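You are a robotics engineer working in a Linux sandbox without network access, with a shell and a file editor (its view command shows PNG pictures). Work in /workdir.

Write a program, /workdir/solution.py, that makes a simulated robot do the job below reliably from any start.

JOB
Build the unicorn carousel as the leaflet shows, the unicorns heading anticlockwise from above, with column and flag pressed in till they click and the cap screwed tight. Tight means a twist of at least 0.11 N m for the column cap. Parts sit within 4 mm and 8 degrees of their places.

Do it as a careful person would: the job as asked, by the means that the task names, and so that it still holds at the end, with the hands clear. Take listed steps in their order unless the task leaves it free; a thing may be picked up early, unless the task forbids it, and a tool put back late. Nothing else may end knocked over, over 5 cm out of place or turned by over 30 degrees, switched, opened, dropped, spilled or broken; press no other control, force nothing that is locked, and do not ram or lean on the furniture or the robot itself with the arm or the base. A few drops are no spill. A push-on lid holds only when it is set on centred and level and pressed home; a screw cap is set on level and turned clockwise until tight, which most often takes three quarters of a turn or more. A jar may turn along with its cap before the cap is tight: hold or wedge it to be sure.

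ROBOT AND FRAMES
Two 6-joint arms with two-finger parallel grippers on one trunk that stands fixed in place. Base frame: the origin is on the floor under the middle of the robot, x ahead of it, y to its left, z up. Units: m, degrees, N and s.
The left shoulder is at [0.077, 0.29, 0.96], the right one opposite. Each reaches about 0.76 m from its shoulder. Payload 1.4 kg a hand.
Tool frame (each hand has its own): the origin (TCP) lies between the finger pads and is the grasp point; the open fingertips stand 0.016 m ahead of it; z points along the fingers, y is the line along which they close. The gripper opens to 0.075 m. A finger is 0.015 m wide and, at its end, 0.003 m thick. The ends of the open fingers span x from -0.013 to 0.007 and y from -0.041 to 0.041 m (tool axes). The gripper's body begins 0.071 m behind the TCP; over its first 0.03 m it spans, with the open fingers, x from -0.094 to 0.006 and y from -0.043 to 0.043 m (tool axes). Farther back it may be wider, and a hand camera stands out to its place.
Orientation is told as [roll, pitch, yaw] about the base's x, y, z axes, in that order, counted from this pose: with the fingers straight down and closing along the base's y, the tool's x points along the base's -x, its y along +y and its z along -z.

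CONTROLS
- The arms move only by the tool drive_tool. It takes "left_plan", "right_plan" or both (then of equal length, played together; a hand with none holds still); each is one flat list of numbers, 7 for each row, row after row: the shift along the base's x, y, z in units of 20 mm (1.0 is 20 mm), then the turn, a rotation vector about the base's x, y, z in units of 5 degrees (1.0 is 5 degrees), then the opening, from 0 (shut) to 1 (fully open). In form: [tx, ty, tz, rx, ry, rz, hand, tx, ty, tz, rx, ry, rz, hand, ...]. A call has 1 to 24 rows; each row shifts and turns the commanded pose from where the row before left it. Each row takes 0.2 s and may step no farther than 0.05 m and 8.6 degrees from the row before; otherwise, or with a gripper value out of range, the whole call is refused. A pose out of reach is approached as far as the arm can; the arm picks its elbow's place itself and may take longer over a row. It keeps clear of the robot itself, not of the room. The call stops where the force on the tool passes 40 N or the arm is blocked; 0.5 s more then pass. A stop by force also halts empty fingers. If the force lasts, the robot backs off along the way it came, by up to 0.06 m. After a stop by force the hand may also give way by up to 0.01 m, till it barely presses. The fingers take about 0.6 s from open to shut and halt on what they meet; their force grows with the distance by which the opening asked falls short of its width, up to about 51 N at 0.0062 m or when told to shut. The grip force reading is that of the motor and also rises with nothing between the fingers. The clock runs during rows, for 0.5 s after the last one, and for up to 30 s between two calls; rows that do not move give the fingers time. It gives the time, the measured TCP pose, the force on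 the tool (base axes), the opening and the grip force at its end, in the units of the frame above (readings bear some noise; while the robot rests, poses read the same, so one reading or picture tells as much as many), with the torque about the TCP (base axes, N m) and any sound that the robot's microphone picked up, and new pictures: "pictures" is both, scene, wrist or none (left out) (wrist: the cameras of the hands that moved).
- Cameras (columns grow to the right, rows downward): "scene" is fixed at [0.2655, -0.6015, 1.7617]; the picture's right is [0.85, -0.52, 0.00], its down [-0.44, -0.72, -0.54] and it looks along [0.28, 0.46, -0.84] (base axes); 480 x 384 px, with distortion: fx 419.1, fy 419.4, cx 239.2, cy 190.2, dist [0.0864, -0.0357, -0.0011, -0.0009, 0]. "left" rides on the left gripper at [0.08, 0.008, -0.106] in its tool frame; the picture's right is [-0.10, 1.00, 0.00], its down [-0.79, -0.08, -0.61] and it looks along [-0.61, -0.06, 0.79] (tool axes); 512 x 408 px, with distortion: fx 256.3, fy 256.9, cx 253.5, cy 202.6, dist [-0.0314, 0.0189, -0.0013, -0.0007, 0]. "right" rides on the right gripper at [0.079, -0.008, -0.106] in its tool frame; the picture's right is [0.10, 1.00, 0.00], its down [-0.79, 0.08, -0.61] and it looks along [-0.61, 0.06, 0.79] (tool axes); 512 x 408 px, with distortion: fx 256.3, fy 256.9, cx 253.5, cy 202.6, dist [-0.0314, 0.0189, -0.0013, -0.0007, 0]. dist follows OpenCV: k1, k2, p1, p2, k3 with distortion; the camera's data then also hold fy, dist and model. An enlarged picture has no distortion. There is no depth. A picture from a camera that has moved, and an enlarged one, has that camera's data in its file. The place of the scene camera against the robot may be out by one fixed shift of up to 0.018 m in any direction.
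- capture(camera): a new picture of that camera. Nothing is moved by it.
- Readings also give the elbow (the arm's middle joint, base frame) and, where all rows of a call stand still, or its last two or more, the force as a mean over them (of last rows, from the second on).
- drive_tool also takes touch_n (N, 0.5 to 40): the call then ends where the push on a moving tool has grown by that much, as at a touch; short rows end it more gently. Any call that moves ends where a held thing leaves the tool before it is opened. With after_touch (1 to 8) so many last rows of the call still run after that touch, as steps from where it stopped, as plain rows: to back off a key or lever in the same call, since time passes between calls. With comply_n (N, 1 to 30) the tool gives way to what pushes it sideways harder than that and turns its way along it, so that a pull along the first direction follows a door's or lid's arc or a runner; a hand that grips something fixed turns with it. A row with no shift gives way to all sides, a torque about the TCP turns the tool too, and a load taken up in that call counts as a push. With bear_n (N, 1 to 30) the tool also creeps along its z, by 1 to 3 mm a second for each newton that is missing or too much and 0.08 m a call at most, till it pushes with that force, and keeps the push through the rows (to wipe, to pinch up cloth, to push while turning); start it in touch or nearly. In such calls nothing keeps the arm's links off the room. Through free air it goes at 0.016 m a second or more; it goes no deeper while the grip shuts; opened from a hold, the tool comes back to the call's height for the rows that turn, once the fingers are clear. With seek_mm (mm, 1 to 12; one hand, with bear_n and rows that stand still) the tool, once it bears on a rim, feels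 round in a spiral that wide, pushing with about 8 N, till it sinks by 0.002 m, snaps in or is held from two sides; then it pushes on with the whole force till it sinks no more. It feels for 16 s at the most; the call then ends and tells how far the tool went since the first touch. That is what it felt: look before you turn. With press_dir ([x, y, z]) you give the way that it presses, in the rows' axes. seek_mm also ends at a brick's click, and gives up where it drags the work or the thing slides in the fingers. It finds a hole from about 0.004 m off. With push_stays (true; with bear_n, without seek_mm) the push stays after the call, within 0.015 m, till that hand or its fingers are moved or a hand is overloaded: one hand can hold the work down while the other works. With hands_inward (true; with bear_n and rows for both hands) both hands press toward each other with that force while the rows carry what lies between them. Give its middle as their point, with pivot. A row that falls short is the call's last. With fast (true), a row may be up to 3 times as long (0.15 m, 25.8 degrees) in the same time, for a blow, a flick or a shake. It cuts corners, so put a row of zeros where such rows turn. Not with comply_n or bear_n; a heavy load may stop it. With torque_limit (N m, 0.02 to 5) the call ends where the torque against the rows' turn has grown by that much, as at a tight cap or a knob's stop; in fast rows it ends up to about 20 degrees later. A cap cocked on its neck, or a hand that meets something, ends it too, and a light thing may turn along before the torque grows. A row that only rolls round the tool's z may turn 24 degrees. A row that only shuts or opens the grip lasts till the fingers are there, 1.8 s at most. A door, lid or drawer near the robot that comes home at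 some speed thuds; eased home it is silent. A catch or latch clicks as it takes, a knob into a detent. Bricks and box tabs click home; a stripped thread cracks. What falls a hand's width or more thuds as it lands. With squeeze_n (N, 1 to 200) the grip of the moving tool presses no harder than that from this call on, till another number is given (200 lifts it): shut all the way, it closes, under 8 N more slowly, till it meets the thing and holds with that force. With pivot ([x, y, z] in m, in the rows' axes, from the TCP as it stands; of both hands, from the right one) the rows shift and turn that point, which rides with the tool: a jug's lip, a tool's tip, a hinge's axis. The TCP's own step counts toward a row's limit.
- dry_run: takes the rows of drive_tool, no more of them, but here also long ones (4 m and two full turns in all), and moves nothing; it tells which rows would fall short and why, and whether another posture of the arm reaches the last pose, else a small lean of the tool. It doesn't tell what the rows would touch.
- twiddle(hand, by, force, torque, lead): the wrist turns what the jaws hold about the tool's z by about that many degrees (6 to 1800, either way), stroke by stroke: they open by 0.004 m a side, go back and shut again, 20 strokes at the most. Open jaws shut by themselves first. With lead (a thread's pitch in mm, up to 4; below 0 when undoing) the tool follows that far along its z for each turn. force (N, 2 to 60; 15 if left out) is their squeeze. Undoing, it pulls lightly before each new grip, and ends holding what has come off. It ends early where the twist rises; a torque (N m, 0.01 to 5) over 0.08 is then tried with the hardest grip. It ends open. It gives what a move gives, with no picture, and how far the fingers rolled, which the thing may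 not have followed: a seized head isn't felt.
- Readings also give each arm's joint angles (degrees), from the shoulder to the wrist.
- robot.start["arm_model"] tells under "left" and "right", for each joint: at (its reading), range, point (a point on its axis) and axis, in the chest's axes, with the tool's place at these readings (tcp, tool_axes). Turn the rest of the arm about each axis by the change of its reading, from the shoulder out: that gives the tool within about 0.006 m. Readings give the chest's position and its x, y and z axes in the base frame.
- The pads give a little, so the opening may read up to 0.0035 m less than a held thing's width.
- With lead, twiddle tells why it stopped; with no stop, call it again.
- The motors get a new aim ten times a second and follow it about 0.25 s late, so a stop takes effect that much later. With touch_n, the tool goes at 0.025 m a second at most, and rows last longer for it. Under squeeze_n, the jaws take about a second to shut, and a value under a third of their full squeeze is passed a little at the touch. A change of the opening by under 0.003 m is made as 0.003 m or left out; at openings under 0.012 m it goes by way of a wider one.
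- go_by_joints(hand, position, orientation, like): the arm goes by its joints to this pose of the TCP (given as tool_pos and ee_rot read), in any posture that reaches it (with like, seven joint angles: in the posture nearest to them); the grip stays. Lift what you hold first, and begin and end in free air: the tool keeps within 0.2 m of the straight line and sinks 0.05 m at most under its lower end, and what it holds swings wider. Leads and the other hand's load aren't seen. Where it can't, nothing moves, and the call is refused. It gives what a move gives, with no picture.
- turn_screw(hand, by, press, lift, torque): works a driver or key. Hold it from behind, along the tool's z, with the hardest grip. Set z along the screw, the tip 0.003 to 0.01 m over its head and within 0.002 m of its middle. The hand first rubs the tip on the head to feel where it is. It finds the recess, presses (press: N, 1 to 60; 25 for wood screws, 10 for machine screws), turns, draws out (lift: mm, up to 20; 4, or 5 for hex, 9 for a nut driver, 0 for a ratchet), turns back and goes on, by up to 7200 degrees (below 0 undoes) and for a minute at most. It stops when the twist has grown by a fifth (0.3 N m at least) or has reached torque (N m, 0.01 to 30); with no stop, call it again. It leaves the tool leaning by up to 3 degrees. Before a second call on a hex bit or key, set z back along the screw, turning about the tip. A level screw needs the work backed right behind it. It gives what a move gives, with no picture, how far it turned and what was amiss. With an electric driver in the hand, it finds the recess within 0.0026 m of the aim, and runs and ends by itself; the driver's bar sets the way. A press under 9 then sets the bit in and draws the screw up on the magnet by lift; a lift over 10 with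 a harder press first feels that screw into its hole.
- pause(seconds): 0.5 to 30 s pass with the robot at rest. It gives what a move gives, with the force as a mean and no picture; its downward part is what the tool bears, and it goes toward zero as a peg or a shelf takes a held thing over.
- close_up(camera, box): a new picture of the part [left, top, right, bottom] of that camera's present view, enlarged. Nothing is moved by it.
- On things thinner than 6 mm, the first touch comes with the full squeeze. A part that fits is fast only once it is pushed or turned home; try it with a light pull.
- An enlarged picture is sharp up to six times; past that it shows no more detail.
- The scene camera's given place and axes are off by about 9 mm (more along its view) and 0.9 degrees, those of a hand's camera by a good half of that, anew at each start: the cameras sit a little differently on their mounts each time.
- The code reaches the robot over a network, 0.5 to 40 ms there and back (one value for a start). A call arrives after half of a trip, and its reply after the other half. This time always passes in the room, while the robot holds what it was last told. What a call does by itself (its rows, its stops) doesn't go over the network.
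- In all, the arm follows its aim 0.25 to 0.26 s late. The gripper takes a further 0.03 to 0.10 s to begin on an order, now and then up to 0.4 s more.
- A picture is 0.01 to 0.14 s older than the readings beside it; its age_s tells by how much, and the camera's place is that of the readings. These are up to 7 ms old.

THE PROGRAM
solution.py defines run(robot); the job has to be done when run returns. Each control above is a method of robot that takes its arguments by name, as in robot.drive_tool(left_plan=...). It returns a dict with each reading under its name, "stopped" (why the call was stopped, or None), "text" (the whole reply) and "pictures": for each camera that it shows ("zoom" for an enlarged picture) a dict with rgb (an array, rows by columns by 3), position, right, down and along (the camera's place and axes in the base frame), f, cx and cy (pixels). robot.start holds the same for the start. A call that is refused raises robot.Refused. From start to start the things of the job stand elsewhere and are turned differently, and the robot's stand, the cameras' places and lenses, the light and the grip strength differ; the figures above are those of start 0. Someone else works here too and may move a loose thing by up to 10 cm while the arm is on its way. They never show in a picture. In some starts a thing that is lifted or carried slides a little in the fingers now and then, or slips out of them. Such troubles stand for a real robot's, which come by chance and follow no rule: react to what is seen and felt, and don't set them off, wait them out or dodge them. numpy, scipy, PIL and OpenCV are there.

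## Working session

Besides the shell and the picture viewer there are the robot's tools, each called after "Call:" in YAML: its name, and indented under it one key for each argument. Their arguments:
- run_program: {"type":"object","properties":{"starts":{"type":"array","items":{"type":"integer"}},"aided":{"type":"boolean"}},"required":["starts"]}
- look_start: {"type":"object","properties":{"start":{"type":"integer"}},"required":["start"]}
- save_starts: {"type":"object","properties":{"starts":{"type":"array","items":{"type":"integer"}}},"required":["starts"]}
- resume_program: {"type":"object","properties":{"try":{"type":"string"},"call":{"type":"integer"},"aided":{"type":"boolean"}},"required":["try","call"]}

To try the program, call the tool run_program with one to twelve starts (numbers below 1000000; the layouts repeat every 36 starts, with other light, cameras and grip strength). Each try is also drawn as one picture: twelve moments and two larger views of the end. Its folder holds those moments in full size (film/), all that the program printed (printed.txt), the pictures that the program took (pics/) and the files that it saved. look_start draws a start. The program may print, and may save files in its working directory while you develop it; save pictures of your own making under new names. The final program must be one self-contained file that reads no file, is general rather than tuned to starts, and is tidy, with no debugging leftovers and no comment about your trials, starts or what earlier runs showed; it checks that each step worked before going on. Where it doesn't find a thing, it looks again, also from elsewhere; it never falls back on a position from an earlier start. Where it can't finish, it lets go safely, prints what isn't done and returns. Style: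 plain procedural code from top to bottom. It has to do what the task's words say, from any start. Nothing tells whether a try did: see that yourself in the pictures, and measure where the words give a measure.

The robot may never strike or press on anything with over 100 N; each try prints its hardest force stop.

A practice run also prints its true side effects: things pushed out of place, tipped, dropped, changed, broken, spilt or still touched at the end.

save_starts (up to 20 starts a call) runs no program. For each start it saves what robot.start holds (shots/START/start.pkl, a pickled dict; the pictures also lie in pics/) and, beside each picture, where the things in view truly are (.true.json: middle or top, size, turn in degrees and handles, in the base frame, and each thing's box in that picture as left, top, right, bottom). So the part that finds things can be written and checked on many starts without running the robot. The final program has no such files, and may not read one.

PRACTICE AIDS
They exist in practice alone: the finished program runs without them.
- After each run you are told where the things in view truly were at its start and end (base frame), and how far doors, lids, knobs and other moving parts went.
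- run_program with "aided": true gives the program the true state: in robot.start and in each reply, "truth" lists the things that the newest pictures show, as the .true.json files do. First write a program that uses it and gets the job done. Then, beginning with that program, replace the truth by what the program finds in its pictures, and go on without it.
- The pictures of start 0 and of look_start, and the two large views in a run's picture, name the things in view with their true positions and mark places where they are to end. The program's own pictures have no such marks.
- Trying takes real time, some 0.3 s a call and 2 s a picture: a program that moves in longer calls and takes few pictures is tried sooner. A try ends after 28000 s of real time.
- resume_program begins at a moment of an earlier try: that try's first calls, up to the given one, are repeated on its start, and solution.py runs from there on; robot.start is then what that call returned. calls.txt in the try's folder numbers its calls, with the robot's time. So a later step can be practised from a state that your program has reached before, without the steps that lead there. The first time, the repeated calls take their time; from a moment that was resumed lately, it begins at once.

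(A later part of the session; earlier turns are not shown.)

```bash
cd /workdir && cat src/75_plans.py src/50_room.py
```

```text
# ------------------------------------------------------------------------------ planning grasps

LIFT = 0.045


def is_round(kind):
    return kind != "flag" and "unicorn" not in kind


def grasps(kind, count):
    """Random poses of the hand in a part's frame, and a cost for how little of it the pads hold."""
    _, low, high, _, *sides = HOLDS[kind]
    around = RANDOM.choice(sides[0], count) if sides else RANDOM.uniform(0, 360, count)
    poses = (shift(z=RANDOM.uniform(low, high, count) * MM)
             @ hand_pose(around * DEG, RANDOM.uniform(-180, 180, count) * DEG)
             @ shift(RANDOM.uniform(-3, 8, count) * MM, 0, RANDOM.triangular(-13, -13, 6, count) * MM))
    axis = lattice([0], [0], np.linspace(low, high, 25)) * MM
    x, _, z = np.moveaxis(carry(inv(poses), axis) / MM, -1, 0)
    held = ((x < 6) & (z < 15) & (z > -12) & (x > z - 19) & (x > -16)).mean(1) * (high - low)
    return poses, 3 * np.maximum(1 - held / min(high - low, 16), 0) ** 2 + 9 * (held < 4)


def upward(arm, tools, heights):
    """The postures for each tool pose, raised by each of the heights."""
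    return solve_joints(arm["root"], shift(z=np.asarray(heights)) @ tools[:, None])


def awkwardness(joints):
    """A cost for joints near their ends and for a stretched elbow, which is hard to steer."""
    spare = leeway(joints)
    return np.where(spare > 0, np.exp(-abs(spare) / (6 * DEG))
                    + np.exp((48 * DEG - joints[..., 2]) / (14 * DEG)), np.inf)


def strain(arm, tools, rise):
    """A quick cost for tool poses that are reached from above: joint ranges, slope and table."""
    corners = [(7, 0, 16), (-4, 0, 16), (-92, 0, -60), (-44, 0, -190), (87, 0, -115)]
    heights = carry(tools, np.array(corners) * MM)[..., 2] - TABLE
    good = (heights > np.array([0, 0, 15, 35, 28]) * MM).all(1)
    costs = np.full(len(tools), np.inf)
    costs[good] = awkwardness(upward(arm, tools[good], (0, rise))).max(1) + 4 * tools[good, 2, 1] ** 2
    return costs


def crowding(arm, joints, opening, obstacles):
    """A cost for coming near things; the fingertips may come very near to what things lie on."""
    spheres = arm_balls(arm, joints, opening)
    spheres[..., 2 * len(FINGER):, 3] += 3 * MM
    flat = [thing for thing in obstacles if thing["kind"].endswith("board")]
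    others = [thing for thing in obstacles if not thing["kind"].endswith("board")]
    below, beside = gaps(spheres, flat), gaps(spheres, others, 0)
    cost = np.exp(-abs(below) / MM) + 2 * np.exp(-abs(beside) / (2.5 * MM))
    return np.where((below > 0) & (beside > 0) & (own_gap(arm, joints) > 0.01), cost, np.inf)


def cheapest(costs, count):
    order = np.argsort(costs)[:count]
    return order[np.isfinite(costs[order])]


def way_out(arm, tool, opening, obstacles):
    """The tool pose to which the open hand best draws back from a grasp, or None.

    There the jaws have nothing between them any more.
    """
    share = np.array([0, 0.35, 0.65, 1])[:, None]
    steps = unit(share * UP - (1 - share) * tool[:3, 2])[:, None] * np.arange(11)[:, None] * 0.008
    poses = shift(*np.moveaxis(steps, -1, 0)) @ tool
    joints = solve_joints(arm["root"], poses)
    free, shut = [gaps(arm_balls(arm, np.nan_to_num(joints), width), obstacles) for width in (opening, 0)]
    good = np.cumprod((leeway(joints) > -2 * DEG) & (free > np.minimum(free[:, :1], 2 * MM) - MM), 1)
    clear = np.where(good, np.minimum(free, shut), -1)
    scores = np.minimum(clear, 0.016) - 0.0002 * abs(np.arange(11) - 5)
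    scores += 0.5 * np.minimum(free[:, 1:4], 6 * MM).mean(1, keepdims=True)
    best = np.unravel_index(scores.argmax(), scores.shape)
    return poses[best] if clear[best] > 5 * MM else None


def poor_sight(kind, holds):
    """A cost for grasps with which the hand's camera hardly sees the part's mouth or its pole,
    or with which the fingertips would meet the pole first."""
    mount, part = WORLD["arms"][0]["mount"], {"shape": SHAPES[kind], "pose": np.eye(4)}
    cameras, mouth = holds @ mount, FITS[kind].mouth * MM * UP
    _, y, z = carry(inv(cameras), mouth).T
    costs = np.clip(np.arctan2(abs(y), z) / (10 * DEG) - 2.6, 0, 2)
    if kind in STRAWS + UNICORNS:
        points = mouth - np.arange(0.01, 0.1, 0.01)[:, None] * UP
        hand = moved_balls(inv(mount), hand_balls(HOLDS[kind][0] * MM)[:IN_VIEW])
        hidden = hidden_by_solids([part], points, cameras[:, :3, 3])
        for column, local in zip(hidden.T, np.swapaxes(carry(inv(cameras), points), 0, 1)):
            column |= hidden_by_balls(hand, local, np.zeros(3))
            column |= (abs(local[:, :2]) > [0.95, 0.75] * local[:, 2:]).any(1)
        x, y, z, r = np.moveaxis(moved_balls(holds @ mount, hand), -1, 0)
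        overhang = np.where(np.hypot(x, y) < 0.016, mouth[2] - z + r, 0).max(1)
        costs += 3 * hidden.mean(1) ** 3 + np.clip(overhang / MM, 0, 3)
    return costs


def fitting_grasps(kind, count=3000):
    """Grasps in which the hand meets the part only with its pads."""
    if "grasps" not in SHAPES[kind]:
        poses, costs = grasps(kind, 4 * count)
        keep = cheapest(costs + RANDOM.uniform(0, 1.5, len(costs)), 2 * count)
        free = gaps(moved_balls(poses[keep], hand_balls((HOLDS[kind][0] + 8) * MM)),
                    [{"shape": SHAPES[kind], "pose": np.eye(4)}], -1)
        good = free > 0.5 * MM
        poses, costs = poses[keep[good]], costs[keep[good]] + np.exp(-free[good] / MM)
        SHAPES[kind]["grasps"] = poses, costs + (poor_sight(kind, poses) if kind in FITS else 0)
    poses, costs = SHAPES[kind]["grasps"]
    if not is_round(kind):
        return poses, costs
    chosen = RANDOM.integers(0, len(poses), 8 * count)
    return turn(Z, RANDOM.uniform(0, 360, len(chosen)) * DEG) @ poses[chosen], costs[chosen]


def ways_to_take(arm, thing):
    """Grasps by which this arm can lift a part: poses in its frame, openings and costs."""
    holds, costs = fitting_grasps(thing["kind"], 12000 if thing["kind"] == "flag" else 3000)
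    if is_round(thing["kind"]) and abs(thing["pose"][2, 2]) < 0.5:
        level = bearing(thing["pose"][2, :3]) + RANDOM.choice([-90, 90], len(holds)) * DEG
        holds = turn(Z, RANDOM.normal(level, 4 * DEG) - bearing(holds[:, :3, 1])) @ holds
    tools, ground = thing["pose"] @ holds, carry(thing["pose"], thing["shape"]["corners"])[:, 2].min()
    tips = carry(tools, np.array([(7, 0, 16), (-7, 0, 16)]) * MM)[..., 2].min(1)
    tools = shift(z=np.clip(ground + 1.2 * MM - tips, 0, 1.8 * MM)) @ tools
    holds, costs = inv(thing["pose"]) @ tools, costs + strain(arm, tools, LIFT)
    keep = cheapest(costs + RANDOM.uniform(0, 2, len(costs)), 900)
    spare = RANDOM.choice([3 * MM, 5 * MM, 8 * MM, 8 * MM], len(keep))
    openings = np.minimum(HOLDS[thing["kind"]][0] * MM + 2 * spare, JAW)
    costs = costs[keep] + 1.5 * np.exp(-spare / (3 * MM))
    joints = upward(arm, tools[keep], (0, 0.02, LIFT))
    for level in range(3):
        good = np.isfinite(costs)
        costs[good] += crowding(arm, joints[good, level], openings[good], all_but(thing)) / (1 + level)
    best = cheapest(costs, 500)
    return holds[keep[best]], openings[best], costs[best]


def ways_to_put(arm, kind, holds, costs, goal, obstacles, count=20):
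    """Of these grasps and the goal's poses, the pairs that let a part be set down from above.

    Gives the grasp's and the pose's number and the cost; best first.
    """
    if not len(holds) or not len(goal["poses"]):
        return []
    pairs = np.unique(RANDOM.integers(0, [len(holds), len(goal["poses"])], (20000, 2)), axis=0)
    tools = goal["poses"][pairs[:, 1]] @ holds[pairs[:, 0]]
    costs = costs[pairs[:, 0]] + goal["costs"][pairs[:, 1]] + 2 * strain(arm, tools, goal["rise"])
    keep = cheapest(costs + RANDOM.uniform(0, 1, len(costs)), 600)
    joints = upward(arm, tools[keep], np.linspace(0, goal["rise"], int(goal["rise"] / 0.015) + 2))
    opening, costs = (HOLDS[kind][0] + 6) * MM, costs[keep]
    if goal.get("push"):
        give = give_for(arm, joints[:, 0], np.zeros(3), -goal["push"] * UP)
        costs = costs + norm(give, axis=1) / (10 * DEG) + awkwardness(joints[:, 0] + 0.7 * give)
    crowds = crowding(arm, joints[:, 0], opening, obstacles)
    good = cheapest(costs + crowds, 120)
    costs = costs[good] + np.max([crowds[good]] + [
        crowding(arm, joints[good, level], opening, obstacles)
        for level in range(1, joints.shape[1])], axis=0)
    return [(*pairs[keep[good[i]]], costs[i]) for i in cheapest(costs, count)]


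def goal_for(job):
    """The poses in which a part may be let go, and from how high it comes."""
    way = FITS[job["kind"]]
    yaws = np.zeros(1) if "unicorn" in job["kind"] else np.arange(0, 360, 3.0)
    place = (job["carrier"]["pose"] @ inv(job["carrier"]["lean"]) @ job["seat"]
             @ shift(z=(way.released - way.seated) * MM))
    return {"poses": place @ turn(Z, yaws * DEG), "costs": 0 * yaws, "push": 20 * (job["kind"] in CLICKING),
            "rise": (way.clear - way.released + 14) * MM}


def plan_transfer(thing, goal):
    """The best way to take a part and to set it down at the goal, or None."""
    plans, poses = [], [thing["pose"]]
    if thing["kind"] in REVERSIBLE and lean(thing["pose"]) > 45 * DEG:
        poses.append(thing["pose"] @ shift(z=thing["shape"]["height"]) @ turn(X, np.pi))
    for arm, thing["pose"] in itertools.product(WORLD["arms"], poses):
        holds, openings, costs = ways_to_take(arm, thing)
        for i, j, cost in ways_to_put(arm, thing["kind"], holds, costs, goal, all_but(thing)):
            if way_out(arm, thing["pose"] @ holds[i], openings[i], WORLD["things"]) is not None:
                plans.append({"arm": arm, "source": thing["pose"], "hold": holds[i], "cost": cost,
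                              "opening": openings[i], "target": goal["poses"][j]})
                break
    plan = min(plans, key=lambda plan: plan["cost"], default=None)
    thing["pose"] = plan["source"] if plan else poses[0]
    if plan: say("plan", thing["kind"], plan["arm"]["side"], f"{plan['cost']:.1f}")  #D
    return plan


def free_places(thing, count=1500):
    """Random poses in which a part would rest between or on the boards, clear of everything."""
    shape = thing["shape"]
    boards = np.array([board["pose"][:2, 3] for board in things_of("pole board", "unicorn board")])
    low, high = np.array([boards[:, 0].mean() - 0.14, boards[:, 1].min() - 0.1]), boards.max(0) + 0.1
    rests = [rest for rest in shape["rests"] if rest < 100]
    spin = RANDOM.uniform(0, 360, count) * is_round(thing["kind"])
    poses = (shift(*RANDOM.uniform(low, high, (count, 2)).T) @ turn(Z, RANDOM.uniform(0, 7, count))
             @ turn(X, RANDOM.choice(rests, count) * DEG) @ turn(Z, spin * DEG)
             @ shift(*-shape["middle"]))
    corners = carry(poses, shape["corners"])
    ground = ground_under(corners + 0.012 * unit(corners - corners.mean(1, keepdims=True)))
    poses[:, 2, 3] += ground.max(1) - corners[..., 2].min(1) + MM
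    good = (np.ptp(ground, axis=1) == 0) & (corners[..., 0].min(1) > low[0] - 0.02)
    raised = moved_balls(shift(z=0.012) @ poses, shape["balls"])
    flat = [one for one in all_but(thing) if one["kind"].endswith("board")]
    good &= gaps(raised, flat) > 0.008
    return poses[good & (gaps(raised, all_but(thing, *flat), 0) > 0.025)]


def anywhere(places):
    return {"poses": places, "costs": np.zeros(len(places)), "rise": LIFT}


def stopover(thing, goal):
    """As a goal, the places on the table from which a part could best be taken to its goal."""
    places = free_places(thing)
    totals = np.full(len(places), 6.0)
    holds, costs = fitting_grasps(thing["kind"])
    for arm in WORLD["arms"]:
        for i, _, cost in ways_to_put(arm, thing["kind"], holds, costs, goal, all_but(thing), 120):
            totals = np.minimum(totals, cost + strain(arm, places @ holds[i], LIFT))
    return {"poses": places, "costs": totals, "rise": LIFT}


def pushes(thing, count=6000):
    """Random ways of the fingertips that take a part to a freer or nearer place, and their costs."""
    shape, turns = thing["shape"], turn(Z, RANDOM.uniform(0, 7, count))
    back, aside = RANDOM.uniform(0, shape["radius"] + 0.02, count), RANDOM.normal(0, 0.2, count)
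    starts = middle_of(thing) + (turns @ shift(-back, aside * shape["radius"]))[:, :3, 3]
    ways, lengths = turns[:, :3, 0], RANDOM.uniform(0.025, 0.07, (count, 1))
    tips = np.linspace(starts, starts + ways * lengths, 5, axis=1)
    tips[..., 2] = ground_under(tips).max(1, keepdims=True) + MM
    idle = gaps(np.insert(starts, 3, 0, axis=1)[:, None], [thing], 0).clip(0)[:, None]
    ends = shift(*(ways * (lengths - idle)).T) @ thing["pose"]
    corners, spheres = carry(ends, shape["corners"]), moved_balls(shift(z=2 * MM) @ ends, shape["balls"])
    middles = corners.mean(1, keepdims=True)
    ground = ground_under(corners + 0.015 * unit(corners - middles))
    reach = norm(middles[..., :2] - [arm["root"][:2, 3] for arm in WORLD["arms"]], axis=-1).min(1)
    loose = [one for one in all_but(thing) if not one["kind"].endswith("board")]
    costs = (3 * (np.ptp(ground, axis=1) > 0) + 5 * np.exp(-gaps(spheres, loose, 0) / 0.015)
             + 8 * abs(reach - 0.4) + 80 * np.maximum(reach - 0.6, 0) + 3 * abs(aside))
    costs[(gaps(spheres, all_but(thing), 0) < -MM) | (lengths - idle < 0.015)[:, 0]] = np.inf
    return tips, costs


def plan_shove(thing, count=20000):
    """An arm and the tool poses between which its shut fingers push or rake a part.

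    Where they cannot get down behind it, they lean on it; how far they then sink is given, too.
    """
    tips, worth = pushes(thing)
    good, best = cheapest(worth + RANDOM.uniform(0, 3, len(worth)), 200), (np.inf, None)
    rises, fingers = np.arange(0, 48, 3) * MM, hand_balls(0.0)[:2 * len(FINGER)]
    for arm in WORLD["arms"] if len(good) else ():
        heading, tilt, roll = RANDOM.uniform((-60, 0, -112), (60, 68, 112), (count, 3)).T * DEG
        hands = (hand_pose(bearing(middle_of(thing) - arm["root"][:3, 3]) + heading, tilt)
                 @ turn(Z, roll) @ shift(-2 * MM, 0, -14 * MM))
        hands[:, 2, 3] -= (carry(hands, fingers[:, :3])[..., 2] - fingers[:, 3]).min(1)
        chosen = RANDOM.choice(good, count)
        tools = shift(*np.moveaxis(tips[chosen], -1, 0)) @ hands[:, None]
        costs = worth[chosen] + 0.5 * strain(arm, shift(z=6 * MM) @ tools[:, 0], LIFT)
        keep = cheapest(costs + RANDOM.uniform(0, 4, count), 400)
        if not len(keep):
            continue
        over = sum(3 * MM * (gaps(moved_balls(shift(z=rise) @ tools[keep], fingers), [thing], 0) < MM)
                   for rise in rises)
        sink = np.minimum(over[:, 0], 9 * MM)
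        tools = shift(z=over[:, :1] - sink[:, None] * [0, 1, 1, 1, 1]) @ tools[keep]
        joints = solve_joints(arm["root"], tools)
        costs = (worth[chosen[keep]] + awkwardness(joints).max(1) + 100 * over[:, 0]
                 + 5 * np.exp((over[:, 0] - over.max(1)) / (5 * MM)))
        costs[over.max(1) == 0] = np.inf
        for k in range(5):
            keep = np.isfinite(costs)
            costs[keep] += 0.4 * crowding(arm, joints[keep, k], 0.0, all_but(*[thing][:k]))
        for i in cheapest(costs, 10):
            if costs[i] < best[0] and all(way_out(arm, tool, 0.0, all_but(thing)) is not None
                                          for tool in tools[i, ::4]):
                best = (costs[i], arm, tools[i, 0], tools[i, 4], sink[i])
                _DBG["shove"] = (mm(over[i]), dg(joints[i, 0]))  #D
    if best[1] is None:
        raise Trouble(f"the {thing['kind']} cannot be taken or pushed")
    say("shove", best[1]["side"], f"{best[0]:.1f}", mm(carry(best[2], 14 * MM * UP) - middle_of(thing)), mm(best[3] - best[2])[:3, 3], best[2][:3, 2], *_DBG["shove"])  #D
    return best[1:]
# ------------------------------------------------------------------------------------ clearance

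FAR = 0.04
FINGER = joined(*[balls((front, half, z), (back, half, z), radius) for z, front, back, half, radius
                  in [(13.5, 4.5, -4.5, 1.5, 2.5), (8, 4, -10, 2, 3), (1, 3, -17, 2.5, 4),
                      (-8, 2, -26, 3.5, 5), (-19, 1, -37, 5.5, 6.5), (-31, -1, -49, 8, 9),
                      (-45, -3, -64, 10, 11), (-60, -4, -84, 12, 13)]],
                balls((3, 9, -26), (3, 22, -63), 5.5))["balls"]
PALM = joined(balls((-4, -28, -76), (-4, 28, -76), 11),
              *[balls((-2, y, -76), (-86, y, -76), 9) for y in (-36, 36)],
              *[balls((-14, y, -86), (-76, y, -84), 17) for y in (-28, 0, 28)],
              balls((-44, 0, -110), (-44, 0, -180), 31), balls((-5, 0, -113), (60, 0, -115), 10),
              balls((87, 0, -115), (87, 0, -115), 24))["balls"]
IN_VIEW = 2 * len(FINGER) + 33
LINK_BALLS = [(3, joined(balls((0, 0, 0), (0, 0, 0), 42), balls((-70, 0, 74), (-50, 0, 74), 38))),
              (2, joined(balls((-60, 0, 60), (-60, 0, 220), 38))),
              (1, joined(balls((0, 0, 110), (0, 0, 264), 48)))]
ARM_SOLIDS = [(6, joined(box((-96, -62, -98), (8, 62, -30)), box((-50, -48, -30), (8, 48, 17)),
                         rod(31, -200, -95, (-44, 0)), box((-20, -8, -122), (70, 8, -106)),
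                         rod(24, -135, -95, (87, 0)))),
              (3, joined(box((-100, -35, -38), (38, 35, 108)))),
              (2, joined(box((-95, -36, -40), (30, 36, 80)), rod(36, 60, 245, (-60, 0)))),
              (1, joined(rod(45, -40, 300)))]


def hand_balls(opening):
    """Spheres (x, y, z, radius) that fill the hand; the camera's come last."""
    sides = np.repeat([1, -1, 0], [len(FINGER), len(FINGER), len(PALM)])[:, None] * [0, 0.5, 0, 0]
    return np.r_[FINGER, FINGER * [1, -1, 1, 1], PALM] + np.multiply.outer(opening, sides)


def arm_balls(arm, joints, opening):
    frames = link_frames(arm["root"], joints)
    groups = [(6, hand_balls(opening))] + [(link, shape["balls"]) for link, shape in LINK_BALLS]
    return np.concatenate([moved_balls(frames[..., link, :, :], rows) for link, rows in groups], -2)


def moved_balls(pose, rows):
    centres = carry(pose, rows[..., :3])
    return np.concatenate([centres, np.broadcast_to(rows[..., 3:], centres.shape[:-1] + (1,))], -1)


def arm_things(arm, joints=None):
    """The arm as obstacles for the other one."""
    frames = link_frames(arm["root"], posture(arm) if joints is None else joints)
    return [{"shape": shape, "pose": frames[link], "berth": 0.02} for link, shape in ARM_SOLIDS]


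def gaps(spheres, obstacles, floor=TABLE):
    """The least distance, up to FAR, from each set of spheres to the table and the obstacles."""
    flat = spheres.reshape(-1, 4)
    order = np.argsort(flat[:, 2] - flat[:, 3])
    centres, radii = flat[order, :3], flat[order, 3]
    lows = centres[:, 2] - radii
    least = np.minimum(lows - floor, FAR)
    for thing in obstacles:
        pose, shape, berth = thing["pose"], thing["shape"], thing.get("berth", 0)
        middle, span = middle_of(thing), shape["radius"] + berth + FAR
        count = np.searchsorted(lows, middle[2] + span)
        apart = centres[:count] - middle
        near = np.flatnonzero(np.einsum("ij,ij->i", apart, apart) < (span + radii[:count]) ** 2)
        if not len(near):
            continue
        local = (centres[near] - pose[:3, 3]) @ pose[:3, :3]
        for solid in shape["solids"]:
            x, y, z = (abs(local - solid[:3]) - solid[3:6]).T
            side = (np.hypot(np.maximum(x, 0), np.maximum(y, 0))
                    + np.minimum(np.maximum(x, y), 0) - solid[6])
            distance = (np.hypot(np.maximum(side, 0), np.maximum(z, 0))
                        + np.minimum(np.maximum(side, z), 0))
            least[near] = np.minimum(least[near], distance - radii[near] - berth)
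    result = np.empty(len(flat))
    result[order] = least
    return result.reshape(spheres.shape[:-1]).min(-1)


def own_gap(arm, joints):
    """The distance from the hand's body to the same arm's upper arm."""
    frames = link_frames(arm["root"], joints)
    x, y, z = np.moveaxis(carry(inv(frames[:, 1]) @ frames[:, 6], PALM[:, :3]), -1, 0)
    return (np.sqrt(x * x + y * y + (z - np.clip(z, 0, 0.264)) ** 2) - PALM[:, 3]).min(-1) - 0.05


def room(arm, joints, obstacles=None):
    """The clearance of the arm, and of what it holds, at these postures."""
    if obstacles is None:
        obstacles = all_but(arm["held"]) + arm_things(other(arm))
    spheres = arm_balls(arm, joints, arm["width"])
    if arm["held"]:
        load = moved_balls(tool_pose(arm["root"], joints) @ arm["grip"],
                           arm["held"]["shape"]["balls"])
        spheres = np.concatenate([spheres, load], -2)
    return np.minimum(gaps(spheres, obstacles), own_gap(arm, joints))


def free_way(arm, start, end):
    """Whether the straight way between two postures is clear; near tight ends less room will do."""
    distance = 0.45 * abs(end - start).max()
    part = np.linspace(0, 1, int(distance / 0.012) + 2)
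    rooms = room(arm, start + part[:, None] * (end - start))
    needed = np.minimum(rooms[0] + 0.12 * distance * part, rooms[-1] + 0.12 * distance * (1 - part))
    return bool((rooms > np.minimum(needed - 2 * MM, 0.022)).all())


def escape(arm, joints):
    """Small steps that lead from a posture in a tight spot out into the open."""
    path, gap = [joints], room(arm, joints[None])[0]
    for _ in range(20):
        if gap > 0.026:
            break
        tool = tool_pose(arm["root"], path[-1])
        size = np.clip(gap, 5 * MM, 0.015) * np.repeat([1, 2], 3)
        steps = np.r_[np.c_[RANDOM.normal(0, 1, (60, 3)), np.zeros((60, 3))], RANDOM.normal(0, 1, (60, 6))]
        options = solve_joints(arm["root"], np.array([nudged(tool, step) for step in unit(steps) * size]))
        options = options[leeway(options) > min(leeway(path[-1]), 0)]
        rooms = np.r_[room(arm, options), gap]
        if rooms.argmax() < len(options):
            path, gap = path + [options[rooms.argmax()]], rooms.max()
    return path


def join_up(arm, start, goal):
    """A clear path between two postures in the open, or None: paths grow from both ends."""
    if free_way(arm, start, goal):
        return [start, goal]
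    grown = [[start]], [[goal]]
    for number, spread in enumerate(np.repeat([10, 20, 35, 20, 45, 20, 45], 2) * DEG):
        own, far = grown[number % 2], grown[1 - number % 2]
        tips, aims = [np.array([path[-1] for path in paths]) for paths in (own, far)]
        stops = RANDOM.choice(tips, 120)
        rise = shift(*RANDOM.uniform((-0.08, -0.05, 0), (0.03, 0.05, 0.16), (30, 3)).T)
        stops[:30] = solve_joints(arm["root"], rise @ tool_pose(arm["root"], stops[:30]))
        stops[30:] += (RANDOM.uniform(0, 0.7, (90, 1)) * (RANDOM.choice(aims, 90) - stops[30:])
                       + RANDOM.normal(0, spread, (90, 6)))
        stops = stops[leeway(stops) > 0]
        stops = stops[room(arm, stops) > 0.028]
        for stop in sorted(stops, key=lambda stop: norm(stop - start) + norm(stop - goal))[:24]:
            path = own[norm(tips - stop, axis=1).argmin()]
            if free_way(arm, path[-1], stop):
                own.append(path + [stop])
                for i in norm(aims - stop, axis=1).argsort()[:2]:
                    if free_way(arm, stop, aims[i]):
                        return (own[-1] + far[i][::-1])[::1 - 2 * (number % 2)]
    return None


def find_way(arm, goal):
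    """A clear path to a posture, or None."""
    away, back = escape(arm, posture(arm)), escape(arm, goal)
    between = join_up(arm, away[-1], back[-1])
    if between is None:
        return None
    path = away[:-1] + between + back[::-1][1:]
    for i in range(len(path) - 2, 0, -1):
        if free_way(arm, path[i - 1], path[i + 1]):
            del path[i]
    return path[1:]


def travel(arm, goal):
    path = find_way(arm, goal)
    if path is None:
        raise Trouble(f"no clear way for the {arm['side']} arm")
    follow(arm, path)
```

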